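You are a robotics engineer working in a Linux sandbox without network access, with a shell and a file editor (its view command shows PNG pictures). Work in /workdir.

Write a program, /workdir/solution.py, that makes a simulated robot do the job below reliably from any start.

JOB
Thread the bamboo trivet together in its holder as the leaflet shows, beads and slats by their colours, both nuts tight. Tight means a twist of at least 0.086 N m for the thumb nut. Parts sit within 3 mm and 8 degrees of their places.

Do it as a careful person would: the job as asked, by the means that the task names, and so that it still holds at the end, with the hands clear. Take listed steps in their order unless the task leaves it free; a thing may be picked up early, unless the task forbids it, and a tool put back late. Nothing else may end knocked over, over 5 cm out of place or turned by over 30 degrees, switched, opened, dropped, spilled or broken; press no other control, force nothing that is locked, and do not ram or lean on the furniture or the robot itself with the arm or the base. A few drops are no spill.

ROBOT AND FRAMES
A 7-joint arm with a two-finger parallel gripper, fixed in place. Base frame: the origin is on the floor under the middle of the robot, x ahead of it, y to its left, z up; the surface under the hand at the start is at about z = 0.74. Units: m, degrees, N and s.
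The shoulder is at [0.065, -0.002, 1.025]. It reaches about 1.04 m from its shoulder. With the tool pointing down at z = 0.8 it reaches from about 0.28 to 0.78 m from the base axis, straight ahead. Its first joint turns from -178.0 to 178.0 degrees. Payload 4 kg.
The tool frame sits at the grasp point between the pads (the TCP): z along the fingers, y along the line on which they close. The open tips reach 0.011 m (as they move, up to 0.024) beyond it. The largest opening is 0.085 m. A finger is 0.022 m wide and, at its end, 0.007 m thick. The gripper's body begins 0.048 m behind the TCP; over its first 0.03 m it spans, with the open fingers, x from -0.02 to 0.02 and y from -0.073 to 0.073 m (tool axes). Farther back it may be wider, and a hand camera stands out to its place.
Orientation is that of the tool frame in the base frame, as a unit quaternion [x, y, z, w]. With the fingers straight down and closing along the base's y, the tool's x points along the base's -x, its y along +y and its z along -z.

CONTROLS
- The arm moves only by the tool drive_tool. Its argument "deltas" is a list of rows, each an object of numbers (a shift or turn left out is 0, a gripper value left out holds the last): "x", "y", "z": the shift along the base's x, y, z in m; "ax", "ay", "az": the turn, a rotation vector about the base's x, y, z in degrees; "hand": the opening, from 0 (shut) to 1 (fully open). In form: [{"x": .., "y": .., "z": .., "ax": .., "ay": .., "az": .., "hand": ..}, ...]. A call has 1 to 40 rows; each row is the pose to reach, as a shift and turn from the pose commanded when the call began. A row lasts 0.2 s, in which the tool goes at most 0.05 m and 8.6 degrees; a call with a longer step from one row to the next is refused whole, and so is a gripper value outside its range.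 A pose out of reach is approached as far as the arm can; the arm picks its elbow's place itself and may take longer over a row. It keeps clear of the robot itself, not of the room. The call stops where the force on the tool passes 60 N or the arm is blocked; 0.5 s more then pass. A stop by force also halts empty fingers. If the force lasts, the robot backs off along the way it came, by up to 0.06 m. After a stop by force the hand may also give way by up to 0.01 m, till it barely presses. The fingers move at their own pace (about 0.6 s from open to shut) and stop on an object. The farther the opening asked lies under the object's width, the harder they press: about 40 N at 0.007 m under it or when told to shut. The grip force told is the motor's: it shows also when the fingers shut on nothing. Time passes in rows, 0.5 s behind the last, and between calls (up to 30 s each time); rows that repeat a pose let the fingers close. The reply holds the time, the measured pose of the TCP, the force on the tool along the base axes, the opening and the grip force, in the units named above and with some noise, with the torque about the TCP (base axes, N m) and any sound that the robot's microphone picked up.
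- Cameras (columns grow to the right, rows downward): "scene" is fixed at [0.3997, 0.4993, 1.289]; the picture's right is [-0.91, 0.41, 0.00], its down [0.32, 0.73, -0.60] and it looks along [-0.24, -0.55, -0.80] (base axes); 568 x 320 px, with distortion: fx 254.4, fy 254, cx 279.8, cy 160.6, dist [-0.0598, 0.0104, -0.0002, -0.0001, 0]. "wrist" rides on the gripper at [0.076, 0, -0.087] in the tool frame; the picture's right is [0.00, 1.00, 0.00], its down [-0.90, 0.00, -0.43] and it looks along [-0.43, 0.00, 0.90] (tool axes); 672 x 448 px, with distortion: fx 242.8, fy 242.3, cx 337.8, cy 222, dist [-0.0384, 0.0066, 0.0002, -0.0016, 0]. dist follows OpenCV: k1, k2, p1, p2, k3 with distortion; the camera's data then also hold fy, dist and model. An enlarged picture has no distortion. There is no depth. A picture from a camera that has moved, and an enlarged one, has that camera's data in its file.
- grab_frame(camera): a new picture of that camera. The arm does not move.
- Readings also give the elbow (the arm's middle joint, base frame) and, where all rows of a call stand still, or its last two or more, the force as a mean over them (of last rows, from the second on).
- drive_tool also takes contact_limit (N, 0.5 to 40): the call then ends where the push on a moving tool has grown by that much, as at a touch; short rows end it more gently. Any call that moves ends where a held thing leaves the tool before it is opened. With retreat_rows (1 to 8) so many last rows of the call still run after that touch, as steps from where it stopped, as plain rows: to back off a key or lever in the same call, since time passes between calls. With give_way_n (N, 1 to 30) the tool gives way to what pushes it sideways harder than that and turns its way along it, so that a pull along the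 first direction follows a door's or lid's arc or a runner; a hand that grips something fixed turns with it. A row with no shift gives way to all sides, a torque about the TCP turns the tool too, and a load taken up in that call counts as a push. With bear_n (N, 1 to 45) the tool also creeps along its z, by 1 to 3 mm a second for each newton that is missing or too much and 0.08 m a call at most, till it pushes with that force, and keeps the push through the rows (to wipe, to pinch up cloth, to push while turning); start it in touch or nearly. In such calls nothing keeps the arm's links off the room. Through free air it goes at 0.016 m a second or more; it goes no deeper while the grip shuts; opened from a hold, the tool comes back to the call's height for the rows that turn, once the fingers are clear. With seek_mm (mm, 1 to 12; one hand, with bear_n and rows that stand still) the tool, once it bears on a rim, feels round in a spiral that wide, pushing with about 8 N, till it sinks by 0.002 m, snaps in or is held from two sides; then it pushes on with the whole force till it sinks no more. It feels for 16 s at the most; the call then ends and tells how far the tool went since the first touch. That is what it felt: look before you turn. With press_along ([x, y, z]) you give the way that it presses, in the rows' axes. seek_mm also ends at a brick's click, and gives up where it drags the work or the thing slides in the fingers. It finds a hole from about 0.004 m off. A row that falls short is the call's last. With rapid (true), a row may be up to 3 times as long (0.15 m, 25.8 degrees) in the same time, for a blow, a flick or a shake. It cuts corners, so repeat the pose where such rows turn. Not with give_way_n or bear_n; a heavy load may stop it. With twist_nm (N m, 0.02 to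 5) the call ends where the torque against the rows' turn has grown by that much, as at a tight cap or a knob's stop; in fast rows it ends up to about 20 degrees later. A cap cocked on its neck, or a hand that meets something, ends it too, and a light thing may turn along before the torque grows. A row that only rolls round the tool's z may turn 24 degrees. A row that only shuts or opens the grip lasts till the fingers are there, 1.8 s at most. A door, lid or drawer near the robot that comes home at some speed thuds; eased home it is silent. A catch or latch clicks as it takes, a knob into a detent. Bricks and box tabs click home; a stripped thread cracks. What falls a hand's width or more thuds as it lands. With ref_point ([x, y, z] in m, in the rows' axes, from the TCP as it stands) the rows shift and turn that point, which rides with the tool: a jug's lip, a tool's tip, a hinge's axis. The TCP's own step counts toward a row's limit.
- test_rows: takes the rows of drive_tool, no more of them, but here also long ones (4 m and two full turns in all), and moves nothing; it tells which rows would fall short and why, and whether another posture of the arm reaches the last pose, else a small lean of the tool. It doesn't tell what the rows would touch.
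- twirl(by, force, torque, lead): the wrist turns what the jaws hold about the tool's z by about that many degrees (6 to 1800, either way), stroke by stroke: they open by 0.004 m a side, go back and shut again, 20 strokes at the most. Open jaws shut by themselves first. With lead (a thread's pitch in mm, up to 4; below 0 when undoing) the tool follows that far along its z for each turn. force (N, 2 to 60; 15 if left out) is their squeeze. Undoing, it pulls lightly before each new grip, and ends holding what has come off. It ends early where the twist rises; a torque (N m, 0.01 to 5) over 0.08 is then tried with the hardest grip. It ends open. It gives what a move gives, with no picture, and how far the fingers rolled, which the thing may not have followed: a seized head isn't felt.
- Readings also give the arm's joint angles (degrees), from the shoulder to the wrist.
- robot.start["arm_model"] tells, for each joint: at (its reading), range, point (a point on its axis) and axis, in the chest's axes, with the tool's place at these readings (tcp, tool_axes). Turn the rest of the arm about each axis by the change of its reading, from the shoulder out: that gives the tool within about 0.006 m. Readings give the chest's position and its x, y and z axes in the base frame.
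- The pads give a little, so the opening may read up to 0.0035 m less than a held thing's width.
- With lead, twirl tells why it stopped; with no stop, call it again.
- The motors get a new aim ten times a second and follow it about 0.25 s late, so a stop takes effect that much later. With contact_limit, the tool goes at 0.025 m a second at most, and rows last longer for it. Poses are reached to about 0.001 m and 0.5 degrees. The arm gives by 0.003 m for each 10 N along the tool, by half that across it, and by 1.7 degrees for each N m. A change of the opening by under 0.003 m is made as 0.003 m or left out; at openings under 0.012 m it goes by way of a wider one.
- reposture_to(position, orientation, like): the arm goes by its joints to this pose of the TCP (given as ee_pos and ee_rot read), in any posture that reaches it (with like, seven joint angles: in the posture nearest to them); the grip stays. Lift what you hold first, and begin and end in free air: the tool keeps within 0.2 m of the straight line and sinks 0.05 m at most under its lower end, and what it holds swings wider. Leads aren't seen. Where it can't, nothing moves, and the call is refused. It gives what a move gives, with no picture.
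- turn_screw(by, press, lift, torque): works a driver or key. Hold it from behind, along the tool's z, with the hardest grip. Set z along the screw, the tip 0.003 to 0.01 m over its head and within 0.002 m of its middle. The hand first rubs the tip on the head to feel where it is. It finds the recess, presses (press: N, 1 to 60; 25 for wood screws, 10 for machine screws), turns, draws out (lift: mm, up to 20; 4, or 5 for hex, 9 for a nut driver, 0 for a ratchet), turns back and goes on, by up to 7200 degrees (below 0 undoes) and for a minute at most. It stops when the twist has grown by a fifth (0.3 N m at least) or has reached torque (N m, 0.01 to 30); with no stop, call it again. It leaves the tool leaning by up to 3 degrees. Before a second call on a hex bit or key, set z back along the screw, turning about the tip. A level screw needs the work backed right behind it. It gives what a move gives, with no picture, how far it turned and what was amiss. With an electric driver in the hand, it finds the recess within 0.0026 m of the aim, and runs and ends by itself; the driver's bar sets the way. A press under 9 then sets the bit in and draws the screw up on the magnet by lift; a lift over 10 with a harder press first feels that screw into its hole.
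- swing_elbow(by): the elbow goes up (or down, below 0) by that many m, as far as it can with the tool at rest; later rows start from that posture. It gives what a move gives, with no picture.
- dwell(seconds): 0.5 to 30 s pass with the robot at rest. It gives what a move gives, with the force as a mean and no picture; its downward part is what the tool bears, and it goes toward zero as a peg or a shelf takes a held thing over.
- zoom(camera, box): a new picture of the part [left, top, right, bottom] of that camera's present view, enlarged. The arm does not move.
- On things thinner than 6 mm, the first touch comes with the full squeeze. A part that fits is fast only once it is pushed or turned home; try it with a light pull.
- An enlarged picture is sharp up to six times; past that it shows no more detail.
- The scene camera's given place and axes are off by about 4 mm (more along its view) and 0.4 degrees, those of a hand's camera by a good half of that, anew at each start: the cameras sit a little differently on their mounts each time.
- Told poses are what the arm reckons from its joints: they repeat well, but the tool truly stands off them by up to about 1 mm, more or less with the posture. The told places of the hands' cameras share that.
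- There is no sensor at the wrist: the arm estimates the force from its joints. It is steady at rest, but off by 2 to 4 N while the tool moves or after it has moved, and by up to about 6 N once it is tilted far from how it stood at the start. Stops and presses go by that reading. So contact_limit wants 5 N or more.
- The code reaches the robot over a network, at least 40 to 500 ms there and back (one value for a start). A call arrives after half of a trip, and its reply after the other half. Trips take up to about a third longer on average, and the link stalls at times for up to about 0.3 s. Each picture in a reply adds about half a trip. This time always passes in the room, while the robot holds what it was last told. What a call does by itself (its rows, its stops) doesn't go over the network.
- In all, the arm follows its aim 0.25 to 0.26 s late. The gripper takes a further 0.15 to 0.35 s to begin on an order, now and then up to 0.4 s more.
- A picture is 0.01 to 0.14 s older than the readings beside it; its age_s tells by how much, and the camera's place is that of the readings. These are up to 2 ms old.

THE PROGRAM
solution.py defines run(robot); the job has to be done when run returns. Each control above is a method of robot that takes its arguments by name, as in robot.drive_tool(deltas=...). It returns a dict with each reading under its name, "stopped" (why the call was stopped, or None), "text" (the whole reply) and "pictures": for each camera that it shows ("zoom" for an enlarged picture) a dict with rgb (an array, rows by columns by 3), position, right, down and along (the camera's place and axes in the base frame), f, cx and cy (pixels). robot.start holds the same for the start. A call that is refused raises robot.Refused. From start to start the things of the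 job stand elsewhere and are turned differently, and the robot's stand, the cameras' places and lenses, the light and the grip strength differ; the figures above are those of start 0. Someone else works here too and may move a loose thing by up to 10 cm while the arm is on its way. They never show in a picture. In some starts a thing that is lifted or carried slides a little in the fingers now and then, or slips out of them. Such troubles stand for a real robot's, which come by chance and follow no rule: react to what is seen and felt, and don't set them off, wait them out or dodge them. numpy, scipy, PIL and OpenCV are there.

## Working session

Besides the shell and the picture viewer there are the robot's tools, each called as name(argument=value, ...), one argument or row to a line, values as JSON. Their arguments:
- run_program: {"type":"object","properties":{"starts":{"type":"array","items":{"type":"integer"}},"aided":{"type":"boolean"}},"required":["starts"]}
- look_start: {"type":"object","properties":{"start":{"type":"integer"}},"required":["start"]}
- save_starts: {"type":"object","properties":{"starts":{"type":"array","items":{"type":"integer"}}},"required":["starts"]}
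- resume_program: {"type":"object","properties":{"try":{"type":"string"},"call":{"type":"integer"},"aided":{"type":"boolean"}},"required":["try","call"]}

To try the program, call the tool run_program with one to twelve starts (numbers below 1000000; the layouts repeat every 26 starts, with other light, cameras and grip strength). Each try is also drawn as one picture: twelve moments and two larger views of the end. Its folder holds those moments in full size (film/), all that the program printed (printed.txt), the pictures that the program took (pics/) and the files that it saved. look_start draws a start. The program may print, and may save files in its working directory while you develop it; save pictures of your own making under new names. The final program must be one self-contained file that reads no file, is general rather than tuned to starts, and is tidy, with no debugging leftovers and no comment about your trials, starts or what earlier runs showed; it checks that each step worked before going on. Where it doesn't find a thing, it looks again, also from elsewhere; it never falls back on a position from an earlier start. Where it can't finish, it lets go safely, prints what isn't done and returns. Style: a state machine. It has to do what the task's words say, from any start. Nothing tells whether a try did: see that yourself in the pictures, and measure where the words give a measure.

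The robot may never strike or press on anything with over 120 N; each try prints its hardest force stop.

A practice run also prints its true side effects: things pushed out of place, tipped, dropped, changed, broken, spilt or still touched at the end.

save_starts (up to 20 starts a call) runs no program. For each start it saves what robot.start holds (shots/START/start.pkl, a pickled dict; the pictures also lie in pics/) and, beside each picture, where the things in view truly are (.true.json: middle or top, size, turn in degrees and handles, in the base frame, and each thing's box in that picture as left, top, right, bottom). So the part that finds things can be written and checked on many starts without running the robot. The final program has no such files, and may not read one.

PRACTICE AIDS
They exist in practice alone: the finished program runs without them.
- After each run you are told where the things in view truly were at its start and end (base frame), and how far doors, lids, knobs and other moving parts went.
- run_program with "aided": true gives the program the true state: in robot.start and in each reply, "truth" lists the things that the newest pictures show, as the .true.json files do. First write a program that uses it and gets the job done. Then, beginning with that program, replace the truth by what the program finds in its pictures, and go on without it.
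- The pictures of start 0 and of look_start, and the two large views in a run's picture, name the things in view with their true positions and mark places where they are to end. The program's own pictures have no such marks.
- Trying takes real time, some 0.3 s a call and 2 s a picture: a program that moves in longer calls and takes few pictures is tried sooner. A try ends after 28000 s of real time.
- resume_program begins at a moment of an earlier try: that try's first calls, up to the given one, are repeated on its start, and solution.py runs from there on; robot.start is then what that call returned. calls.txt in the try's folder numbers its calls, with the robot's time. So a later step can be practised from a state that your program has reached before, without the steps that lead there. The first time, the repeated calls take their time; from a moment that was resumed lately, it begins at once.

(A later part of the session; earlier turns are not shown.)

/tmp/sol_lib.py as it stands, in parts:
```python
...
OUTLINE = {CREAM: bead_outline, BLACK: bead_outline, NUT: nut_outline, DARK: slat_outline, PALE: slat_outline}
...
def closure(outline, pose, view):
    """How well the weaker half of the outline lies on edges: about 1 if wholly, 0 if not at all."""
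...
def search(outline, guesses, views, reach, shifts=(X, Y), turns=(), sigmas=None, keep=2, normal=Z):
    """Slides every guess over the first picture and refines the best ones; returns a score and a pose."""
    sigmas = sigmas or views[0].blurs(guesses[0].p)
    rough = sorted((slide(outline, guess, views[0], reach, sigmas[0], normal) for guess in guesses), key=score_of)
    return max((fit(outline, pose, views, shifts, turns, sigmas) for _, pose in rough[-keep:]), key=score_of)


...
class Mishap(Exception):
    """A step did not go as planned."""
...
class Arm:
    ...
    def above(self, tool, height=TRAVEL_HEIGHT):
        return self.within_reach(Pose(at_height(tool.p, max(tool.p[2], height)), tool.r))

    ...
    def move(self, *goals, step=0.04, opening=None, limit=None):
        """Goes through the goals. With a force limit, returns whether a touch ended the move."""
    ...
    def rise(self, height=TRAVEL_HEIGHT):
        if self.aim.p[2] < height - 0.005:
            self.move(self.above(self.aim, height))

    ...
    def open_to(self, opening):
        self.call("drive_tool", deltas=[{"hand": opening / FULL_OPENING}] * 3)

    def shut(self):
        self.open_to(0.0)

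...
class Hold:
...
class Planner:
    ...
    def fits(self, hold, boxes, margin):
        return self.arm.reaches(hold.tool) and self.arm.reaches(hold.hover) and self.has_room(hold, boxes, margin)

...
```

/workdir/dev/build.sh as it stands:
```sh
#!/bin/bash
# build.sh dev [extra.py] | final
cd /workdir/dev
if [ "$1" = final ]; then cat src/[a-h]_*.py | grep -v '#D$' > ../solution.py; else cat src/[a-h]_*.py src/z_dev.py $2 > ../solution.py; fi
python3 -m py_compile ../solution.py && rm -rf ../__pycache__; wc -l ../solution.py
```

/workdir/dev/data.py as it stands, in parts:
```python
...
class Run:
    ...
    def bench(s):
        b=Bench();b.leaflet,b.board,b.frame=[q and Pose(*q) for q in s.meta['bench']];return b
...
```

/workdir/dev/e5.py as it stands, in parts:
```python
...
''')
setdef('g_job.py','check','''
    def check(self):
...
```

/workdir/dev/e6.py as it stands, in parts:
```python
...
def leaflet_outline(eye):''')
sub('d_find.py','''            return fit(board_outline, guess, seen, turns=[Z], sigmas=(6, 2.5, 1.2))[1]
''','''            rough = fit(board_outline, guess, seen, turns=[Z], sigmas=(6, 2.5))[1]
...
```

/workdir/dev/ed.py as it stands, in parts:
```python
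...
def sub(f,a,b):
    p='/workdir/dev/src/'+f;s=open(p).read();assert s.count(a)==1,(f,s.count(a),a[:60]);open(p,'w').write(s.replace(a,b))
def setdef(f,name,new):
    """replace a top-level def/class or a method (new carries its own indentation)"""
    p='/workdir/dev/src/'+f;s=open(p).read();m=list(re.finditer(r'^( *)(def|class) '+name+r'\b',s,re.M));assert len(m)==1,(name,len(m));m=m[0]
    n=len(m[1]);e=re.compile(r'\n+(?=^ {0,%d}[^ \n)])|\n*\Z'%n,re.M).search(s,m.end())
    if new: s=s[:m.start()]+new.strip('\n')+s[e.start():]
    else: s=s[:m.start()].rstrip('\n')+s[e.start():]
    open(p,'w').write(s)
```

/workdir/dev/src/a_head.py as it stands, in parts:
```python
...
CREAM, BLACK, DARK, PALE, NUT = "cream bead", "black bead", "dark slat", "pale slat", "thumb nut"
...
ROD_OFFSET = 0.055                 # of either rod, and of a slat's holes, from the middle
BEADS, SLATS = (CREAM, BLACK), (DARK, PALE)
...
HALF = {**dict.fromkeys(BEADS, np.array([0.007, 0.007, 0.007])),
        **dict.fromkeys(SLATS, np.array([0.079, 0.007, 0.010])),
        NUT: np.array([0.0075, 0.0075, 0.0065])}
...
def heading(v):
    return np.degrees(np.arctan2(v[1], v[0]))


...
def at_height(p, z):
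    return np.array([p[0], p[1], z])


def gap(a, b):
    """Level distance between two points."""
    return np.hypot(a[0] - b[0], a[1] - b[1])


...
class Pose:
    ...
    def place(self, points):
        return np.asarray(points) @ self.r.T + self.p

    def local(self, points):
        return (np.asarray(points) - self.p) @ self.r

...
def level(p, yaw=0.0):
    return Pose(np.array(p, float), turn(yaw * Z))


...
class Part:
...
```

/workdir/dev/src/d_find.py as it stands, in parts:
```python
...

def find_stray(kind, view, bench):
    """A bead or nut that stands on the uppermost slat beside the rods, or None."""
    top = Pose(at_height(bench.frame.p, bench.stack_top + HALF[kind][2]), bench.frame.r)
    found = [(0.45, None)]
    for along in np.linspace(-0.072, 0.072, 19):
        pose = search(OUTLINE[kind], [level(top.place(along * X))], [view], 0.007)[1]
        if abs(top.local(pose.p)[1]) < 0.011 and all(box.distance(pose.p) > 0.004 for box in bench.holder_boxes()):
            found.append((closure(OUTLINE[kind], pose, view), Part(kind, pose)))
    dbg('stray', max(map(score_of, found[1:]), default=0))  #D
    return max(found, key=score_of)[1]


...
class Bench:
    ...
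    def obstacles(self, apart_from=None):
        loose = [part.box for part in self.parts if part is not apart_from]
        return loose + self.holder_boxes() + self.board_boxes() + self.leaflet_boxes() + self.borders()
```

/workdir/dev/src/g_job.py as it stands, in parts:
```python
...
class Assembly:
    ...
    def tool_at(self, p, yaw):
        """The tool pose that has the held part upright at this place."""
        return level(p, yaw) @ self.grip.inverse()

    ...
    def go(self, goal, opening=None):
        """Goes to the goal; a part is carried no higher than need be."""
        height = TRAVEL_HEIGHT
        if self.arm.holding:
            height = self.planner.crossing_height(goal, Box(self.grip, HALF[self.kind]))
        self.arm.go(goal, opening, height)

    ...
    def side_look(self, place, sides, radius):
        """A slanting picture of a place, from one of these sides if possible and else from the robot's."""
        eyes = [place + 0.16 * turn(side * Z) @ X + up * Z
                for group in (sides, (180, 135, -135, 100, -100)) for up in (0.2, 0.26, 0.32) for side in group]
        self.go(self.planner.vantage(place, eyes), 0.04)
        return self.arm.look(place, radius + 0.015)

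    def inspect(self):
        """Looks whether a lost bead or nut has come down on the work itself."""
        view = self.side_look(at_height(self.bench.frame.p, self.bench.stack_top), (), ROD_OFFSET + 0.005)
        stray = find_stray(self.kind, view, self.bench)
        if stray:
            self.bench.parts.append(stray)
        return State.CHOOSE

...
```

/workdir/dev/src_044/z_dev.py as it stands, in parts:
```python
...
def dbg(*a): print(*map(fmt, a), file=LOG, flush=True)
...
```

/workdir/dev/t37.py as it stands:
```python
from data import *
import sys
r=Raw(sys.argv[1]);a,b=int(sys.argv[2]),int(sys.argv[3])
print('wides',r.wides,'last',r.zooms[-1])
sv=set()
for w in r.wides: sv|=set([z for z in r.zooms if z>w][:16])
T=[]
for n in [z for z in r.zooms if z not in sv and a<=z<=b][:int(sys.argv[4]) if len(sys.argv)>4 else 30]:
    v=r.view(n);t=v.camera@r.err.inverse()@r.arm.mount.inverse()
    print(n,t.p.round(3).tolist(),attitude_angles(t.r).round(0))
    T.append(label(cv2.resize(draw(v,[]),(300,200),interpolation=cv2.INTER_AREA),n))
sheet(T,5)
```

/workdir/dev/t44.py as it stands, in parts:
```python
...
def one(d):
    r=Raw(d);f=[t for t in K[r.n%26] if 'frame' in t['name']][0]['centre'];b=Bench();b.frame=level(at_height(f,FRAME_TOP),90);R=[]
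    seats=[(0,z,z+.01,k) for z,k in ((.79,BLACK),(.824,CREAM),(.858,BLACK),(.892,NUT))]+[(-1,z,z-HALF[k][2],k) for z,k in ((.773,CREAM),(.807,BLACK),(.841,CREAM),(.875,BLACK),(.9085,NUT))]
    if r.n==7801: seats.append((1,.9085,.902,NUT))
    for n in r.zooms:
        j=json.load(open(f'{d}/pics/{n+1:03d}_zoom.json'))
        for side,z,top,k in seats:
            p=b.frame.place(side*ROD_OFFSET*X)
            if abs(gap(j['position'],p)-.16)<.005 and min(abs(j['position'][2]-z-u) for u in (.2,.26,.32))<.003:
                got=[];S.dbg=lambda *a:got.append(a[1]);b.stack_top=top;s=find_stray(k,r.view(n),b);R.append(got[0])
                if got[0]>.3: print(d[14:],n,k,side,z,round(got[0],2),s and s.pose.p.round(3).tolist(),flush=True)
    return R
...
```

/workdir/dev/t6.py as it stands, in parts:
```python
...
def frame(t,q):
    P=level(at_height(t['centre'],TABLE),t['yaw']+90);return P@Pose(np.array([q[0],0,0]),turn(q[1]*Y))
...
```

```bash
cd /workdir/dev; python3 - <<'E'
from ed import *
setdef('d_find.py','find_stray','''def find_stray(kind, side, view, bench):
    """The bead or nut for this side if it stands on the uppermost slat, clear of the rods and of its mate."""
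    top = Pose(at_height(bench.frame.p, bench.stack_top + HALF[kind][2]), bench.frame.r)
    first_rod, second_rod = top.place(np.outer((-1, 1), ROD_OFFSET * X))
    found = [(0.42, None)]
    for along in np.linspace(-0.072, 0.072, 19):
        pose = search(OUTLINE[kind], [level(top.place(along * X))], [view], 0.007)[1]
        if (abs(top.local(pose.p)[1]) < 0.011 and gap(pose.p, second_rod) > 0.0055
                and gap(pose.p, first_rod) > (0.016 if side > 0 else 0.0055)):
            found.append((closure(OUTLINE[kind], pose, view), Part(kind, pose)))
    dbg('stray', max(map(score_of, found[1:]), default=0))  #D
    return max(found, key=score_of)[1]
''')
sub('g_job.py','''        view = self.side_look(at_height(self.bench.frame.p, self.bench.stack_top), (), ROD_OFFSET + 0.005)
        stray = find_stray(self.kind, view, self.bench)
''','''        sides = np.roll((180, 130, -130), self.setbacks)
        view = self.side_look(at_height(self.bench.frame.p, self.bench.stack_top), sides, ROD_OFFSET + 0.01)
        stray = find_stray(*self.todo[0], view, self.bench)
''')
E
sed -i 's/s=find_stray(k,r.view(n),b)/s=find_stray(k,1 if side else -1,r.view(n),b)/' t44.py; time timeout 570 python3 t44.py 043 045 038
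cat > s7.py <<'E'
LIMIT = 3600
def SETUP(job):
    """practice only: some beads and nuts are left standing on the uppermost slat"""
    spy, arm = job.robot, job.arm
    rng = np.random.default_rng(int(spy.start['pictures']['wrist']['rgb'].sum()))
    done = set()
    def staged(method):
        def f():
            if job.kind in SLATS or len(job.todo) in done or (job.kind != NUT and rng.random() < .5):
                done.add(len(job.todo)); return method()
            done.add(len(job.todo)); side = job.todo[0][1]; fr = job.bench.frame
            yaw = heading(fr.r[:, 0]) - 90
            along = rng.uniform(.011, .019) if job.kind == NUT and rng.random() < .7 else -.055 + rng.uniform(-.01, .01)
            if job.kind == NUT: yaw -= 90
            p = at_height(job.line.p + fr.r @ (side * along, rng.uniform(-.004, .004), 0), job.bench.stack_top + HALF[job.kind][2] + .0005)
            hold = Hold(job.tool_at(p, yaw), .022)
            if not job.planner.fits(hold, job.bench.obstacles(), .001): return method()
            arm.go(arm.above(hold.tool)); arm.move(hold.tool, step=.004, limit=6); arm.open_to(.022); arm.rise(); arm.shut()
            dbg('DROP', job.kind, p * 1000)
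            raise Mishap(f'staged {job.kind} {len(job.todo)}')
        return f
    job.thread, job.set_nut = staged(job.thread), staged(job.set_nut)
E
./build.sh dev s7.py
```

```text
045_start7801 609 thumb nut 1 0.9085 0.71 [0.588, -0.163, 0.908]
045_start7801 611 thumb nut 1 0.9085 0.59 [0.586, -0.163, 0.908]
045_start7801 613 thumb nut 1 0.9085 0.56 [0.587, -0.163, 0.908]
408 [0.05 0.11 0.18]
1739 ../solution.py
real	2m56.642s
user	5m11.608s
sys	0m33.424s
```

run_program(
  starts=[7805,7809,7822],
  aided=true,
)

```text
start 7805: the program ran to its end; ended at 1877 s after 804 calls; force stops 0; side effects: none; picture: runs/047_start7805/film.png
truly, at the start (base frame, m): cream bead middle [0.737, 0.17, 0.755], turned -6.0 degrees; dark slat middle [0.594, -0.424, 0.75], turned 171.0 degrees; black bead middle [0.606, 0.291, 0.747], turned 130.0 degrees; black bead middle [0.646, 0.173, 0.755], turned 9.0 degrees; pale slat middle [0.372, -0.399, 0.75], turned -92.0 degrees; cream bead middle [0.599, 0.341, 0.747], turned 61.0 degrees; cream bead middle [0.685, 0.18, 0.755], turned 0.0 degrees; dark slat middle [0.732, -0.205, 0.75], turned 78.0 degrees; black bead middle [0.595, 0.23, 0.755], turned 0.0 degrees; black bead middle [0.502, 0.056, 0.747], turned 99.0 degrees; pale slat middle [0.754, -0.383, 0.75], turned 93.0 degrees; thumb nut middle [0.415, 0.129, 0.746], turned 79.0 degrees; thumb nut middle [0.461, 0.083, 0.746], turned -102.0 degrees; bead board middle [0.64, 0.205, 0.747], turned -90.0 degrees
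truly, at the end (base frame, m): cream bead middle [0.59, -0.229, 0.773], turned 114.0 degrees; cream bead middle [0.59, -0.23, 0.841], turned 12.0 degrees; dark slat middle [0.59, -0.174, 0.79], turned 90.0 degrees; black bead middle [0.59, -0.229, 0.807], turned 110.0 degrees; black bead middle [0.59, -0.12, 0.875], turned 43.0 degrees; pale slat middle [0.59, -0.174, 0.824], turned -90.0 degrees; cream bead middle [0.59, -0.12, 0.841], turned 24.0 degrees; cream bead middle [0.589, -0.119, 0.773], turned -21.0 degrees; dark slat middle [0.59, -0.174, 0.858], turned 90.0 degrees; black bead middle [0.59, -0.23, 0.875], turned -13.0 degrees; black bead middle [0.59, -0.119, 0.807], turned 129.0 degrees; pale slat middle [0.59, -0.175, 0.892], turned 90.0 degrees; thumb nut middle [0.59, -0.12, 0.908], turned -91.0 degrees; thumb nut middle [0.59, -0.23, 0.908], turned -96.0 degrees; trivet frame middle [0.59, -0.175, 0.827], turned -90.0 degrees
thread: staged black bead 10
check: the black bead is not on the rods
thread: staged cream bead 8
check: the cream bead is not on the rods
thread: staged black bead 5
check: the black bead is not on the rods
thread: staged black bead 4
check: the black bead is not on the rods
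set_nut: staged thumb nut 2
check: the thumb nut is not on the rods
set_nut: staged thumb nut 1
check: the thumb nut is not on the rods
The trivet is threaded and both nuts are tight.

start 7809: the program ran to its end; ended at 1482 s after 664 calls; force stops 0; side effects: none; picture: runs/047_start7809/film.png
truly, at the start (base frame, m): cream bead middle [0.715, 0.125, 0.747], turned -68.0 degrees; dark slat middle [0.549, -0.409, 0.75], turned -82.0 degrees; black bead middle [0.59, 0.23, 0.755], turned 0.0 degrees; pale slat middle [0.453, -0.397, 0.75], turned -89.0 degrees; cream bead middle [0.635, 0.23, 0.755], turned 0.0 degrees; dark slat middle [0.605, -0.387, 0.75], turned 85.0 degrees; black bead middle [0.48, 0.276, 0.747], turned 144.0 degrees; black bead middle [0.424, 0.008, 0.747], turned -152.0 degrees; pale slat middle [0.629, -0.184, 0.75], turned 116.0 degrees; thumb nut middle [0.5, 0.23, 0.754], turned 0.0 degrees; thumb nut middle [0.374, 0.117, 0.746], turned 18.0 degrees
truly, at the end (base frame, m): cream bead middle [0.541, -0.229, 0.841], turned -56.0 degrees; cream bead middle [0.54, -0.12, 0.773], turned 32.0 degrees; dark slat middle [0.54, -0.175, 0.79], turned -89.0 degrees; black bead middle [0.54, -0.12, 0.875], turned -20.0 degrees; black bead middle [0.541, -0.23, 0.807], turned 45.0 degrees; pale slat middle [0.54, -0.175, 0.824], turned -89.0 degrees; cream bead middle [0.54, -0.12, 0.841], turned 144.0 degrees; dark slat middle [0.54, -0.175, 0.858], turned 90.0 degrees; black bead middle [0.54, -0.12, 0.807], turned 69.0 degrees; black bead middle [0.54, -0.229, 0.875], turned -64.0 degrees; pale slat middle [0.54, -0.175, 0.892], turned 90.0 degrees; thumb nut middle [0.54, -0.23, 0.908], turned -26.0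 degrees; thumb nut middle [0.54, -0.12, 0.908], turned 21.0 degrees; trivet frame middle [0.54, -0.175, 0.827], turned -90.0 degrees
thread: staged cream bead 8
check: the cream bead is not on the rods
thread: staged black bead 5
check: the black bead is not on the rods
set_nut: staged thumb nut 2
check: the thumb nut is not on the rods
set_nut: staged thumb nut 1
check: the thumb nut is not on the rods
The trivet is threaded and both nuts are tight.

start 7822: the program ran to its end; ended at 1796 s after 895 calls; force stops 0; side effects: none; picture: runs/047_start7822/film.png
truly, at the start (base frame, m): cream bead middle [0.609, 0.271, 0.747], turned -150.0 degrees; cream bead middle [0.717, 0.013, 0.747], turned -141.0 degrees; dark slat middle [0.569, -0.458, 0.75], turned -81.0 degrees; black bead middle [0.496, 0.279, 0.747], turned 129.0 degrees; black bead middle [0.679, 0.001, 0.747], turned 174.0 degrees; pale slat middle [0.341, -0.352, 0.75], turned 107.0 degrees; cream bead middle [0.594, 0.194, 0.755], turned 147.0 degrees; cream bead middle [0.512, -0.069, 0.747], turned 103.0 degrees; dark slat middle [0.611, -0.243, 0.75], turned -64.0 degrees; black bead middle [0.535, 0.163, 0.755], turned -118.0 degrees; black bead middle [0.545, 0.13, 0.755], turned 0.0 degrees; pale slat middle [0.741, -0.346, 0.75], turned 119.0 degrees; thumb nut middle [0.376, 0.152, 0.746], turned 126.0 degrees; thumb nut middle [0.381, 0.09, 0.746], turned 80.0 degrees; bead board middle [0.59, 0.155, 0.747], turned -90.0 degrees
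truly, at the end (base frame, m): cream bead middle [0.54, -0.28, 0.841], turned -124.0 degrees; dark slat middle [0.54, -0.226, 0.79], turned -90.0 degrees; black bead middle [0.54, -0.28, 0.807], turned 121.0 degrees; black bead middle [0.539, -0.17, 0.807], turned -177.0 degrees; pale slat middle [0.54, -0.226, 0.824], turned 90.0 degrees; cream bead middle [0.54, -0.17, 0.773], turned 123.0 degrees; cream bead middle [0.54, -0.17, 0.841], turned 144.0 degrees; dark slat middle [0.54, -0.226, 0.858], turned -90.0 degrees; black bead middle [0.54, -0.281, 0.875], turned -111.0 degrees; black bead middle [0.54, -0.171, 0.875], turned 19.0 degrees; pale slat middle [0.54, -0.226, 0.892], turned 90.0 degrees; thumb nut middle [0.54, -0.17, 0.908], turned 130.0 degrees; thumb nut middle [0.54, -0.28, 0.908], turned 78.0 degrees; trivet frame middle [0.54, -0.225, 0.827], turned -90.0 degrees
thread: staged black bead 11
check: the black bead is not on the rods
thread: staged black bead 10
check: the black bead is not on the rods
thread: staged cream bead 8
check: the cream bead is not on the rods
thread: staged black bead 5
check: the black bead is not on the rods
thread: staged black bead 4
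check: the black bead is not on the rods
set_nut: staged thumb nut 2
check: the thumb nut is not on the rods
set_nut: staged thumb nut 1
check: the thumb nut is not on the rods
The trivet is threaded and both nuts are tight.
```

```bash
cd /workdir/dev; grep -h "^stray" ../runs/047_*/log.txt | tr '\n' ' '; echo; ./build.sh final; grep -c "dbg\|#D\|open(" ../solution.py; awk 'length>116' ../solution.py; rm -rf src_048; cp -r src src_048; cp ../solution.py final_048.py
```

```text
stray 0.6662 stray 0.7423 stray 0.6487 stray 0.6215 stray 0.7078 stray 0.6351 stray 0.8187 stray 0.7238 stray 0.5117 stray 0.6445 stray 0.7085 stray 0.6744 stray 0.8198 stray 0.6689 stray 0.5822 stray 0.5195 stray 0.5751 
1655 ../solution.py
0
```

run_program(
  starts=[10424,10425,10401,10402,10405,10407,10410,10412,10415,10416,10419,10423],
)

```text
start 10424: the program ran to its end; ended at 1197 s after 612 calls; force stops 6, the hardest at 93 N; side effects: st base tipped; picture: runs/048_start10424/film.png
truly, at the start (base frame, m): cream bead middle [0.644, 0.295, 0.747], turned 8.0 degrees; cream bead middle [0.738, -0.003, 0.747], turned 173.0 degrees; dark slat middle [0.508, -0.363, 0.75], turned -92.0 degrees; black bead middle [0.732, 0.205, 0.747], turned -35.0 degrees; black bead middle [0.583, 0.063, 0.755], turned 27.0 degrees; pale slat middle [0.513, -0.54, 0.75], turned 110.0 degrees; cream bead middle [0.704, 0.264, 0.747], turned 124.0 degrees; cream bead middle [0.606, 0.082, 0.755], turned 142.0 degrees; dark slat middle [0.638, -0.424, 0.75], turned -95.0 degrees; black bead middle [0.52, 0.087, 0.755], turned 27.0 degrees; black bead middle [0.523, 0.051, 0.755], turned 25.0 degrees; pale slat middle [0.731, -0.441, 0.75], turned 95.0 degrees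; thumb nut middle [0.467, 0.049, 0.754], turned 84.0 degrees; thumb nut middle [0.499, -0.005, 0.754], turned 16.0 degrees; trivet frame middle [0.59, -0.225, 0.827], turned -90.0 degrees; bead board middle [0.571, 0.085, 0.747], turned -63.0 degrees
truly, at the end (base frame, m): cream bead middle [0.374, -0.472, 0.747], turned -125.0 degrees; cream bead middle [0.432, -0.512, 0.747], turned -124.0 degrees; dark slat middle [0.448, -0.457, 0.747], turned -125.0 degrees; black bead middle [0.342, -0.449, 0.747], turned 55.0 degrees; black bead middle [0.403, -0.492, 0.747], turned -125.0 degrees; pale slat middle [0.42, -0.437, 0.747], turned -125.0 degrees; cream bead middle [0.437, -0.382, 0.747], turned -125.0 degrees; cream bead middle [0.494, -0.421, 0.747], turned -125.0 degrees; dark slat middle [0.39, -0.416, 0.747], turned 53.0 degrees; black bead middle [0.409, -0.362, 0.747], turned -125.0 degrees; black bead middle [0.466, -0.402, 0.747], turned -126.0 degrees; pale slat middle [0.361, -0.396, 0.747], turned -128.0 degrees; thumb nut middle [0.501, -0.319, 0.746], turned -19.0 degrees; thumb nut middle [0.38, -0.342, 0.747], turned -125.0 degrees; trivet frame middle [0.419, -0.436, 0.747], turned 55.0 degrees; bead board middle [0.571, 0.085, 0.747], turned -63.0 degrees
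approach: no dark slat shows where one was seen
set_nut: the nut did not sink onto the rod
align: the rod's tip was not made out
park: stopped in row 6: the force on the tool passed its limit at 86 N (the readings are from after the stop); the commanded pose is now the measured one
park: stopped in row 6: the force on the tool passed its limit at 93 N (the readings are from after the stop); the commanded pose is now the measured one
park: stopped in row 6: the force on the tool passed its limit at 92 N (the readings are from after the stop); the commanded pose is now the measured one
park: stopped in row 23: the force on the tool passed its limit at 65 N (the readings are from after the stop); the commanded pose is now the measured one
park: stopped in row 7: the force on the tool passed its limit at 76 N (the readings are from after the stop); the commanded pose is now the measured one
park: stopped in row 4: the force on the tool passed its limit at 62 N (the readings are from after the stop); the commanded pose is now the measured one
align: the rod's tip was not made out
align: the rod's tip was not made out
align: the rod's tip was not made out
align: the rod's tip was not made out
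Not done: thumb nut, thumb nut.

start 10425: the program ran to its end; ended at 1109 s after 398 calls; force stops 0; side effects: none; picture: runs/048_start10425/film.png
truly, at the start (base frame, m): cream bead middle [0.797, 0.264, 0.747], turned 28.0 degrees; cream bead middle [0.857, 0.038, 0.747], turned 60.0 degrees; dark slat middle [0.596, -0.379, 0.75], turned 102.0 degrees; black bead middle [0.64, 0.28, 0.755], turned 0.0 degrees; black bead middle [0.654, 0.138, 0.747], turned -42.0 degrees; pale slat middle [0.457, -0.354, 0.75], turned -82.0 degrees; cream bead middle [0.606, 0.324, 0.747], turned -121.0 degrees; cream bead middle [0.644, 0.07, 0.747], turned -53.0 degrees; dark slat middle [0.733, -0.202, 0.75], turned 124.0 degrees; black bead middle [0.586, 0.261, 0.755], turned -177.0 degrees; black bead middle [0.518, 0.009, 0.747], turned 35.0 degrees; pale slat middle [0.753, -0.401, 0.75], turned -75.0 degrees; thumb nut middle [0.55, 0.28, 0.754], turned 0.0 degrees; thumb nut middle [0.531, 0.214, 0.754], turned -1.0 degrees; trivet frame middle [0.59, -0.125, 0.827], turned -90.0 degrees; bead board middle [0.64, 0.255, 0.747], turned -90.0 degrees
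truly, at the end (base frame, m): cream bead middle [0.589, -0.07, 0.841], turned 60.0 degrees; dark slat middle [0.589, -0.126, 0.79], turned 90.0 degrees; black bead middle [0.589, -0.071, 0.875], turned -26.0 degrees; black bead middle [0.589, -0.07, 0.807], turned -55.0 degrees; pale slat middle [0.59, -0.125, 0.824], turned -90.0 degrees; cream bead middle [0.59, -0.18, 0.841], turned -66.0 degrees; dark slat middle [0.59, -0.125, 0.858], turned 90.0 degrees; black bead middle [0.59, -0.18, 0.875], turned 157.0 degrees; black bead middle [0.59, -0.18, 0.807], turned 67.0 degrees; pale slat middle [0.591, -0.126, 0.892], turned -90.0 degrees; thumb nut middle [0.59, -0.18, 0.908], turned -43.0 degrees; thumb nut middle [0.59, -0.07, 0.908], turned -41.0 degrees; trivet frame middle [0.59, -0.125, 0.827], turned -90.0 degrees
The trivet is threaded and both nuts are tight.

start 10401: the program ran to its end; ended at 1442 s after 580 calls; force stops 0; side effects: none; picture: runs/048_start10401/film.png
truly, at the start (base frame, m): cream bead middle [0.68, 0.305, 0.747], turned -29.0 degrees; cream bead middle [0.813, 0.036, 0.747], turned -71.0 degrees; dark slat middle [0.586, -0.464, 0.75], turned -80.0 degrees; black bead middle [0.64, 0.13, 0.755], turned 0.0 degrees; pale slat middle [0.418, -0.453, 0.75], turned 151.0 degrees; cream bead middle [0.712, 0.167, 0.755], turned 64.0 degrees; cream bead middle [0.672, 0.108, 0.755], turned 104.0 degrees; dark slat middle [0.647, -0.389, 0.75], turned -98.0 degrees; black bead middle [0.66, 0.234, 0.747], turned -78.0 degrees; black bead middle [0.595, 0.13, 0.755], turned 0.0 degrees; pale slat middle [0.697, -0.568, 0.75], turned -107.0 degrees; thumb nut middle [0.405, 0.095, 0.746], turned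 -123.0 degrees; thumb nut middle [0.598, 0.041, 0.746], turned 137.0 degrees; trivet frame middle [0.59, -0.225, 0.827], turned -90.0 degrees; bead board middle [0.64, 0.155, 0.747], turned -90.0 degrees
truly, at the end (base frame, m): cream bead middle [0.591, -0.279, 0.841], turned -44.0 degrees; cream bead middle [0.59, -0.17, 0.841], turned -127.0 degrees; dark slat middle [0.591, -0.225, 0.858], turned -90.0 degrees; black bead middle [0.59, -0.17, 0.807], turned 38.0 degrees; black bead middle [0.591, -0.17, 0.875], turned -16.0 degrees; pale slat middle [0.591, -0.224, 0.824], turned 90.0 degrees; cream bead middle [0.59, -0.17, 0.773], turned 52.0 degrees; cream bead middle [0.591, -0.279, 0.773], turned 92.0 degrees; dark slat middle [0.591, -0.224, 0.79], turned -90.0 degrees; black bead middle [0.591, -0.279, 0.807], turned -114.0 degrees; black bead middle [0.591, -0.28, 0.875], turned -21.0 degrees; pale slat middle [0.591, -0.225, 0.892], turned -90.0 degrees; thumb nut middle [0.59, -0.17, 0.908], turned -179.0 degrees; thumb nut middle [0.59, -0.28, 0.908], turned 91.0 degrees; trivet frame middle [0.59, -0.225, 0.827], turned -90.0 degrees
align: stopped in row 12: the held thing left the tool; the commanded pose is now the measured one
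check: the cream bead is not on the rods
park: stopped in row 25: the held thing left the tool; the commanded pose is now the measured one
approach: no pale slat shows where one was seen
The trivet is threaded and both nuts are tight.

start 10402: the program ran to its end; ended at 1249 s after 429 calls; force stops 0; side effects: none; picture: runs/048_start10402/film.png
truly, at the start (base frame, m): cream bead middle [0.684, 0.051, 0.755], turned 118.0 degrees; cream bead middle [0.679, -0.184, 0.747], turned -22.0 degrees; dark slat middle [0.521, -0.504, 0.75], turned 104.0 degrees; black bead middle [0.628, 0.147, 0.747], turned -93.0 degrees; black bead middle [0.586, 0.017, 0.755], turned 16.0 degrees; pale slat middle [0.434, -0.487, 0.75], turned -97.0 degrees; cream bead middle [0.635, 0.08, 0.755], turned 0.0 degrees; cream bead middle [0.756, -0.104, 0.747], turned -32.0 degrees; dark slat middle [0.618, -0.574, 0.75], turned -88.0 degrees; black bead middle [0.523, 0.09, 0.755], turned 33.0 degrees; black bead middle [0.542, 0.006, 0.755], turned 54.0 degrees; pale slat middle [0.745, -0.39, 0.75], turned 97.0 degrees; thumb nut middle [0.385, -0.004, 0.746], turned 41.0 degrees; thumb nut middle [0.56, -0.094, 0.746], turned -98.0 degrees; trivet frame middle [0.54, -0.325, 0.827], turned -90.0 degrees; bead board middle [0.59, 0.055, 0.747], turned -90.0 degrees
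truly, at the end (base frame, m): cream bead middle [0.541, -0.38, 0.773], turned 94.0 degrees; cream bead middle [0.541, -0.379, 0.841], turned -7.0 degrees; dark slat middle [0.541, -0.324, 0.79], turned 90.0 degrees; black bead middle [0.541, -0.379, 0.807], turned -110.0 degrees; black bead middle [0.54, -0.27, 0.875], turned 19.0 degrees; pale slat middle [0.54, -0.325, 0.824], turned -90.0 degrees; cream bead middle [0.54, -0.27, 0.773], turned -11.0 degrees; cream bead middle [0.54, -0.27, 0.841], turned -23.0 degrees; dark slat middle [0.54, -0.325, 0.858], turned -90.0 degrees; black bead middle [0.54, -0.27, 0.807], turned 41.0 degrees; black bead middle [0.54, -0.38, 0.875], turned 43.0 degrees; pale slat middle [0.54, -0.325, 0.892], turned 90.0 degrees; thumb nut middle [0.54, -0.38, 0.908], turned 27.0 degrees; thumb nut middle [0.54, -0.27, 0.908], turned -104.0 degrees; trivet frame middle [0.54, -0.325, 0.827], turned -90.0 degrees
The trivet is threaded and both nuts are tight.

start 10405: the program ran to its end; ended at 1615 s after 596 calls; force stops 0; side effects: none; picture: runs/048_start10405/film.png
truly, at the start (base frame, m): cream bead middle [0.652, 0.103, 0.747], turned 122.0 degrees; cream bead middle [0.737, 0.17, 0.755], turned -6.0 degrees; dark slat middle [0.594, -0.424, 0.75], turned 171.0 degrees; black bead middle [0.606, 0.291, 0.747], turned 130.0 degrees; black bead middle [0.646, 0.173, 0.755], turned 9.0 degrees; pale slat middle [0.372, -0.399, 0.75], turned -92.0 degrees; cream bead middle [0.599, 0.341, 0.747], turned 61.0 degrees; cream bead middle [0.685, 0.18, 0.755], turned 0.0 degrees; dark slat middle [0.732, -0.205, 0.75], turned 78.0 degrees; black bead middle [0.595, 0.23, 0.755], turned 0.0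 degrees; black bead middle [0.502, 0.056, 0.747], turned 99.0 degrees; pale slat middle [0.754, -0.383, 0.75], turned 93.0 degrees; thumb nut middle [0.415, 0.129, 0.746], turned 79.0 degrees; thumb nut middle [0.461, 0.083, 0.746], turned -102.0 degrees; bead board middle [0.64, 0.205, 0.747], turned -90.0 degrees
truly, at the end (base frame, m): cream bead middle [0.591, -0.23, 0.773], turned 113.0 degrees; cream bead middle [0.591, -0.23, 0.841], turned 2.0 degrees; dark slat middle [0.59, -0.175, 0.858], turned -90.0 degrees; black bead middle [0.59, -0.12, 0.807], turned 110.0 degrees; black bead middle [0.591, -0.23, 0.875], turned 24.0 degrees; pale slat middle [0.59, -0.175, 0.824], turned -90.0 degrees; cream bead middle [0.59, -0.12, 0.841], turned 26.0 degrees; cream bead middle [0.589, -0.12, 0.773], turned -24.0 degrees; dark slat middle [0.591, -0.174, 0.79], turned 90.0 degrees; black bead middle [0.59, -0.12, 0.875], turned -23.0 degrees; black bead middle [0.59, -0.229, 0.807], turned 121.0 degrees; pale slat middle [0.59, -0.175, 0.892], turned 90.0 degrees; thumb nut middle [0.59, -0.12, 0.908], turned 23.0 degrees; thumb nut middle [0.59, -0.23, 0.908], turned -155.0 degrees; trivet frame middle [0.59, -0.175, 0.827], turned -90.0 degrees
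align: stopped in row 4: the held thing left the tool; the commanded pose is now the measured one
check: the dark slat is not on the rods
align: stopped in row 3: the held thing left the tool; the commanded pose is now the measured one
check: the pale slat is not on the rods
thread: the dark slat met the rod's tip
The trivet is threaded and both nuts are tight.

start 10407: the program ran to its end; ended at 1031 s after 381 calls; force stops 0; side effects: none; picture: runs/048_start10407/film.png
truly, at the start (base frame, m): cream bead middle [0.737, -0.013, 0.747], turned -89.0 degrees; dark slat middle [0.566, -0.33, 0.75], turned 97.0 degrees; black bead middle [0.649, 0.247, 0.747], turned 51.0 degrees; black bead middle [0.69, 0.13, 0.755], turned 0.0 degrees; pale slat middle [0.491, -0.35, 0.75], turned 111.0 degrees; cream bead middle [0.732, 0.205, 0.755], turned -9.0 degrees; cream bead middle [0.622, 0.052, 0.747], turned 129.0 degrees; dark slat middle [0.658, -0.402, 0.75], turned 59.0 degrees; black bead middle [0.645, 0.18, 0.755], turned 0.0 degrees; black bead middle [0.661, 0.115, 0.755], turned 56.0 degrees; pale slat middle [0.851, -0.214, 0.75], turned -126.0 degrees; thumb nut middle [0.497, 0.19, 0.746], turned 165.0 degrees; thumb nut middle [0.51, 0.095, 0.746], turned 25.0 degrees; bead board middle [0.69, 0.155, 0.747], turned -90.0 degrees; trivet frame middle [0.64, -0.225, 0.827], turned -90.0 degrees
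truly, at the end (base frame, m): cream bead middle [0.64, -0.171, 0.841], turned -86.0 degrees; dark slat middle [0.639, -0.226, 0.79], turned 90.0 degrees; black bead middle [0.64, -0.28, 0.807], turned 22.0 degrees; black bead middle [0.64, -0.171, 0.875], turned -13.0 degrees; pale slat middle [0.64, -0.225, 0.824], turned 90.0 degrees; cream bead middle [0.64, -0.28, 0.841], turned -32.0 degrees; dark slat middle [0.64, -0.225, 0.858], turned 90.0 degrees; black bead middle [0.64, -0.17, 0.807], turned -22.0 degrees; black bead middle [0.64, -0.28, 0.875], turned 45.0 degrees; pale slat middle [0.64, -0.226, 0.892], turned 90.0 degrees; thumb nut middle [0.64, -0.28, 0.908], turned 125.0 degrees; thumb nut middle [0.64, -0.17, 0.908], turned -2.0 degrees; trivet frame middle [0.64, -0.225, 0.827], turned -90.0 degrees
The trivet is threaded and both nuts are tight.

start 10410: the program ran to its end; ended at 1323 s after 509 calls; force stops 0; side effects: none; picture: runs/048_start10410/film.png
truly, at the start (base frame, m): cream bead middle [0.657, 0.283, 0.747], turned -117.0 degrees; cream bead middle [0.662, 0.117, 0.747], turned 61.0 degrees; dark slat middle [0.627, -0.313, 0.75], turned -76.0 degrees; black bead middle [0.59, 0.23, 0.755], turned 0.0 degrees; black bead middle [0.49, -0.005, 0.747], turned 44.0 degrees; pale slat middle [0.432, -0.359, 0.75], turned -127.0 degrees; cream bead middle [0.635, 0.23, 0.755], turned 0.0 degrees; dark slat middle [0.674, -0.486, 0.75], turned -164.0 degrees; pale slat middle [0.804, -0.314, 0.75], turned -153.0 degrees; thumb nut middle [0.445, 0.289, 0.746], turned -169.0 degrees; thumb nut middle [0.43, 0.089, 0.746], turned -56.0 degrees
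truly, at the end (base frame, m): cream bead middle [0.54, -0.23, 0.841], turned -159.0 degrees; cream bead middle [0.54, -0.231, 0.773], turned 54.0 degrees; dark slat middle [0.541, -0.176, 0.79], turned -90.0 degrees; black bead middle [0.54, -0.121, 0.875], turned -22.0 degrees; black bead middle [0.54, -0.121, 0.807], turned 81.0 degrees; pale slat middle [0.54, -0.176, 0.824], turned -90.0 degrees; cream bead middle [0.54, -0.121, 0.773], turned -22.0 degrees; cream bead middle [0.54, -0.121, 0.841], turned -159.0 degrees; dark slat middle [0.54, -0.176, 0.858], turned 90.0 degrees; black bead middle [0.54, -0.23, 0.875], turned 143.0 degrees; black bead middle [0.541, -0.231, 0.807], turned -69.0 degrees; pale slat middle [0.54, -0.176, 0.892], turned 90.0 degrees; thumb nut middle [0.54, -0.23, 0.908], turned 139.0 degrees; thumb nut middle [0.54, -0.12, 0.908], turned -88.0 degrees; trivet frame middle [0.54, -0.175, 0.827], turned -90.0 degrees
align: stopped in row 6: the held thing left the tool; the commanded pose is now the measured one
check: the pale slat is not on the rods
take: the fingers did not close to the black bead's width
The trivet is threaded and both nuts are tight.

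start 10412: the program ran to its end; ended at 1380 s after 476 calls; force stops 0; side effects: none; picture: runs/048_start10412/film.png
truly, at the start (base frame, m): cream bead middle [0.7, 0.155, 0.747], turned 160.0 degrees; cream bead middle [0.602, 0.147, 0.755], turned 110.0 degrees; dark slat middle [0.54, -0.46, 0.75], turned -82.0 degrees; black bead middle [0.518, 0.095, 0.747], turned 164.0 degrees; black bead middle [0.494, 0.183, 0.755], turned -23.0 degrees; pale slat middle [0.35, -0.258, 0.75], turned 128.0 degrees; cream bead middle [0.56, 0.189, 0.755], turned 10.0 degrees; dark slat middle [0.489, -0.446, 0.75], turned -82.0 degrees; black bead middle [0.483, 0.272, 0.755], turned 121.0 degrees; black bead middle [0.453, 0.178, 0.755], turned 148.0 degrees; pale slat middle [0.638, -0.399, 0.75], turned 81.0 degrees; thumb nut middle [0.414, 0.313, 0.747], turned 21.0 degrees; thumb nut middle [0.375, 0.192, 0.747], turned 140.0 degrees; trivet frame middle [0.54, -0.225, 0.827], turned -90.0 degrees
truly, at the end (base frame, m): cream bead middle [0.539, -0.17, 0.773], turned 155.0 degrees; cream bead middle [0.54, -0.28, 0.773], turned 99.0 degrees; dark slat middle [0.541, -0.225, 0.858], turned -90.0 degrees; black bead middle [0.54, -0.28, 0.807], turned 172.0 degrees; black bead middle [0.54, -0.17, 0.875], turned -23.0 degrees; pale slat middle [0.541, -0.225, 0.892], turned 90.0 degrees; cream bead middle [0.54, -0.28, 0.841], turned -21.0 degrees; cream bead middle [0.54, -0.17, 0.841], turned 15.0 degrees; dark slat middle [0.54, -0.225, 0.79], turned -90.0 degrees; black bead middle [0.539, -0.17, 0.807], turned 86.0 degrees; black bead middle [0.541, -0.28, 0.875], turned 82.0 degrees; pale slat middle [0.54, -0.225, 0.824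], turned 90.0 degrees; thumb nut middle [0.54, -0.17, 0.908], turned -91.0 degrees; thumb nut middle [0.54, -0.28, 0.908], turned -169.0 degrees; trivet frame middle [0.54, -0.225, 0.827], turned -90.0 degrees
The trivet is threaded and both nuts are tight.

start 10415: the program ran to its end; ended at 1472 s after 612 calls; force stops 0; side effects: none; picture: runs/048_start10415/film.png
truly, at the start (base frame, m): cream bead middle [0.647, 0.183, 0.755], turned -17.0 degrees; cream bead middle [0.74, 0.116, 0.747], turned -29.0 degrees; dark slat middle [0.556, -0.402, 0.75], turned -104.0 degrees; black bead middle [0.561, 0.209, 0.755], turned -17.0 degrees; black bead middle [0.523, 0.05, 0.747], turned -48.0 degrees; pale slat middle [0.382, -0.448, 0.75], turned 116.0 degrees; cream bead middle [0.604, 0.196, 0.755], turned -17.0 degrees; cream bead middle [0.572, -0.067, 0.747], turned 155.0 degrees; dark slat middle [0.608, -0.479, 0.75], turned -89.0 degrees; black bead middle [0.516, 0.238, 0.755], turned 106.0 degrees; black bead middle [0.49, 0.167, 0.755], turned -108.0 degrees; pale slat middle [0.709, -0.386, 0.75], turned 32.0 degrees; thumb nut middle [0.457, 0.254, 0.754], turned 89.0 degrees; thumb nut middle [0.463, 0.205, 0.754], turned 83.0 degrees; bead board middle [0.554, 0.185, 0.747], turned -107.0 degrees; trivet frame middle [0.54, -0.225, 0.827], turned -90.0 degrees
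truly, at the end (base frame, m): cream bead middle [0.54, -0.28, 0.841], turned -39.0 degrees; dark slat middle [0.54, -0.225, 0.79], turned -90.0 degrees; black bead middle [0.54, -0.28, 0.875], turned -36.0 degrees; black bead middle [0.54, -0.17, 0.875], turned -158.0 degrees; pale slat middle [0.54, -0.224, 0.824], turned 90.0 degrees; cream bead middle [0.54, -0.17, 0.841], turned 157.0 degrees; dark slat middle [0.54, -0.225, 0.858], turned -90.0 degrees; black bead middle [0.541, -0.28, 0.807], turned 83.0 degrees; black bead middle [0.54, -0.17, 0.807], turned -111.0 degrees; pale slat middle [0.54, -0.225, 0.892], turned -90.0 degrees; thumb nut middle [0.54, -0.17, 0.908], turned 70.0 degrees; thumb nut middle [0.54, -0.28, 0.908], turned 19.0 degrees; trivet frame middle [0.54, -0.225, 0.827], turned -90.0 degrees
approach: no dark slat shows where one was seen
align: stopped in row 4: the held thing left the tool; the commanded pose is now the measured one
check: the black bead is not on the rods
take: stopped in row 4: the held thing left the tool; the commanded pose is now the measured one
The trivet is threaded and both nuts are tight.

start 10416: the program ran to its end; ended at 1302 s after 510 calls; force stops 0; side effects: none; picture: runs/048_start10416/film.png
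truly, at the start (base frame, m): cream bead middle [0.92, 0.151, 0.747], turned -153.0 degrees; cream bead middle [0.718, 0.201, 0.755], turned 155.0 degrees; dark slat middle [0.59, -0.363, 0.75], turned -87.0 degrees; black bead middle [0.64, 0.28, 0.755], turned 0.0 degrees; black bead middle [0.544, 0.146, 0.747], turned 103.0 degrees; pale slat middle [0.494, -0.101, 0.75], turned 110.0 degrees; cream bead middle [0.685, 0.28, 0.755], turned 0.0 degrees; cream bead middle [0.788, 0.048, 0.747], turned 159.0 degrees; dark slat middle [0.515, -0.347, 0.75], turned -62.0 degrees; black bead middle [0.595, 0.28, 0.755], turned 0.0 degrees; black bead middle [0.565, 0.037, 0.747], turned -74.0 degrees; pale slat middle [0.678, -0.439, 0.75], turned 118.0 degrees; thumb nut middle [0.494, 0.295, 0.746], turned 28.0 degrees; thumb nut middle [0.55, 0.23, 0.754], turned 0.0 degrees; trivet frame middle [0.59, -0.125, 0.827], turned -90.0 degrees; bead board middle [0.64, 0.255, 0.747], turned -90.0 degrees
truly, at the end (base frame, m): cream bead middle [0.591, -0.179, 0.841], turned -158.0 degrees; dark slat middle [0.591, -0.125, 0.858], turned -90.0 degrees; black bead middle [0.591, -0.18, 0.875], turned -7.0 degrees; black bead middle [0.591, -0.179, 0.807], turned 86.0 degrees; pale slat middle [0.591, -0.124, 0.824], turned 90.0 degrees; cream bead middle [0.591, -0.07, 0.773], turned -21.0 degrees; cream bead middle [0.591, -0.07, 0.841], turned 158.0 degrees; dark slat middle [0.59, -0.124, 0.79], turned -90.0 degrees; black bead middle [0.591, -0.07, 0.875], turned 150.0 degrees; black bead middle [0.591, -0.07, 0.807], turned -70.0 degrees; pale slat middle [0.591, -0.125, 0.892], turned 90.0 degrees; thumb nut middle [0.59, -0.18, 0.908], turned -48.0 degrees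; thumb nut middle [0.59, -0.07, 0.908], turned -66.0 degrees; trivet frame middle [0.59, -0.125, 0.827], turned -90.0 degrees
align: stopped in row 8: the held thing left the tool; the commanded pose is now the measured one
check: the black bead is not on the rods
The trivet is threaded and both nuts are tight.

start 10419: the program ran to its end; ended at 1174 s after 447 calls; force stops 0; side effects: none; picture: runs/048_start10419/film.png
truly, at the start (base frame, m): cream bead middle [0.647, 0.21, 0.747], turned -23.0 degrees; cream bead middle [0.753, -0.002, 0.747], turned 11.0 degrees; dark slat middle [0.604, -0.502, 0.75], turned 64.0 degrees; black bead middle [0.71, 0.188, 0.747], turned 13.0 degrees; black bead middle [0.686, -0.051, 0.747], turned -49.0 degrees; pale slat middle [0.311, -0.356, 0.75], turned -135.0 degrees; cream bead middle [0.608, 0.135, 0.755], turned 110.0 degrees; cream bead middle [0.576, -0.037, 0.747], turned -17.0 degrees; dark slat middle [0.667, -0.265, 0.75], turned 32.0 degrees; black bead middle [0.44, 0.205, 0.747], turned -138.0 degrees; black bead middle [0.617, -0.059, 0.747], turned -27.0 degrees; pale slat middle [0.786, -0.416, 0.75], turned -61.0 degrees; thumb nut middle [0.434, 0.07, 0.746], turned 162.0 degrees; thumb nut middle [0.48, 0.059, 0.754], turned -10.0 degrees; bead board middle [0.59, 0.105, 0.747], turned -90.0 degrees; short divider middle [0.509, 0.565, 0.764], turned -90.0 degrees
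truly, at the end (base frame, m): cream bead middle [0.54, -0.329, 0.841], turned 15.0 degrees; dark slat middle [0.54, -0.275, 0.858], turned 90.0 degrees; black bead middle [0.54, -0.22, 0.875], turned -5.0 degrees; black bead middle [0.54, -0.329, 0.875], turned -47.0 degrees; pale slat middle [0.54, -0.274, 0.824], turned -90.0 degrees; cream bead middle [0.541, -0.329, 0.773], turned 103.0 degrees; cream bead middle [0.54, -0.22, 0.841], turned -18.0 degrees; dark slat middle [0.54, -0.275, 0.79], turned -90.0 degrees; black bead middle [0.54, -0.22, 0.807], turned -93.0 degrees; black bead middle [0.541, -0.329, 0.807], turned -23.0 degrees; pale slat middle [0.54, -0.275, 0.892], turned -90.0 degrees; thumb nut middle [0.54, -0.33, 0.908], turned 111.0 degrees; thumb nut middle [0.54, -0.22, 0.908], turned -55.0 degrees; trivet frame middle [0.54, -0.275, 0.827], turned -90.0 degrees
The trivet is threaded and both nuts are tight.

start 10423: the program ran to its end; ended at 1139 s after 391 calls; force stops 0; side effects: none; picture: runs/048_start10423/film.png
truly, at the start (base frame, m): cream bead middle [0.759, 0.301, 0.747], turned 76.0 degrees; cream bead middle [0.746, 0.111, 0.747], turned -157.0 degrees; dark slat middle [0.598, -0.384, 0.75], turned -90.0 degrees; black bead middle [0.612, 0.309, 0.747], turned -2.0 degrees; black bead middle [0.645, 0.212, 0.755], turned -59.0 degrees; pale slat middle [0.384, -0.339, 0.75], turned -51.0 degrees; cream bead middle [0.719, 0.302, 0.747], turned 17.0 degrees; cream bead middle [0.723, 0.169, 0.755], turned -82.0 degrees; dark slat middle [0.678, -0.369, 0.75], turned -126.0 degrees; black bead middle [0.525, 0.292, 0.747], turned -149.0 degrees; black bead middle [0.638, 0.049, 0.747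], turned -129.0 degrees; pale slat middle [0.805, -0.137, 0.75], turned 174.0 degrees; thumb nut middle [0.526, 0.254, 0.754], turned 166.0 degrees; thumb nut middle [0.537, 0.217, 0.754], turned -95.0 degrees; trivet frame middle [0.59, -0.175, 0.827], turned -90.0 degrees
truly, at the end (base frame, m): cream bead middle [0.59, -0.121, 0.773], turned 61.0 degrees; cream bead middle [0.59, -0.23, 0.841], turned -166.0 degrees; dark slat middle [0.59, -0.175, 0.79], turned -90.0 degrees; black bead middle [0.59, -0.23, 0.807], turned -24.0 degrees; black bead middle [0.59, -0.121, 0.807], turned -106.0 degrees; pale slat middle [0.59, -0.175, 0.824], turned -90.0 degrees; cream bead middle [0.591, -0.121, 0.841], turned -8.0 degrees; cream bead middle [0.59, -0.231, 0.773], turned -97.0 degrees; dark slat middle [0.59, -0.176, 0.858], turned 89.0 degrees; black bead middle [0.591, -0.121, 0.875], turned 154.0 degrees; black bead middle [0.589, -0.23, 0.875], turned -134.0 degrees; pale slat middle [0.59, -0.176, 0.892], turned 89.0 degrees; thumb nut middle [0.59, -0.12, 0.908], turned 135.0 degrees; thumb nut middle [0.59, -0.23, 0.908], turned -121.0 degrees; trivet frame middle [0.59, -0.175, 0.827], turned -90.0 degrees
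The trivet is threaded and both nuts are tight.
```

save_starts(
  starts=[10424],
)

```text
shots/10424: start.pkl, pics/000_scene.true.json, pics/000_wrist.true.json
```

```bash
cd /workdir/dev; n=$(grep "dwell" ../runs/048_start10424/calls.txt | sed -n 2p | cut -d' ' -f1); sed -n "$((n-14)),$((n+10))p" ../runs/048_start10424/calls.txt | awk '{printf "%s:%s:%s ", $1,$2,substr($4,1,3)}'; echo; python3 t37.py 048_start10424 $((n+2)) $((n+70)) 10
```

```text
417:841.2:dri 418:842.8:dri 419:844.6:dri 420:847.6:dri 421:847.8:zoo 422:849.6:dri 423:849.9:zoo 424:851.4:dri 425:851.7:zoo 426:853.8:dri 427:856.0:dri 428:860.9:dri 429:862.5:dri 430:867.1:dri 431:868.8:dwe 432:870.9:dri 433:872.1:dri 434:875.8:dri 435:876.0:zoo 436:877.6:dri 437:878.0:zoo 438:879.5:dri 439:879.8:zoo 440:881.9:dwe 441:883.9:dri 
wides [5, 104, 544, 606] last 657
438 [0.599, -0.391, 0.807] [-6. -0.  0.]
445 [0.589, -0.222, 0.994] [-90.  -0.   0.]
446 [0.589, -0.222, 0.993] [-90.  -0.   0.]
447 [0.589, -0.222, 0.994] [-90.  -0.   0.]
449 [0.573, -0.112, 0.946] [-90.  -0.   0.]
451 [0.574, -0.221, 0.946] [-90.   0.   0.]
459 [0.443, -0.138, 0.975] [-20.  37.   0.]
463 [0.499, -0.003, 0.814] [39. -0.  0.]
470 [0.587, -0.276, 0.994] [20. -0.  0.]
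472 [0.566, -0.259, 0.945] [20.  0.  0.]
```

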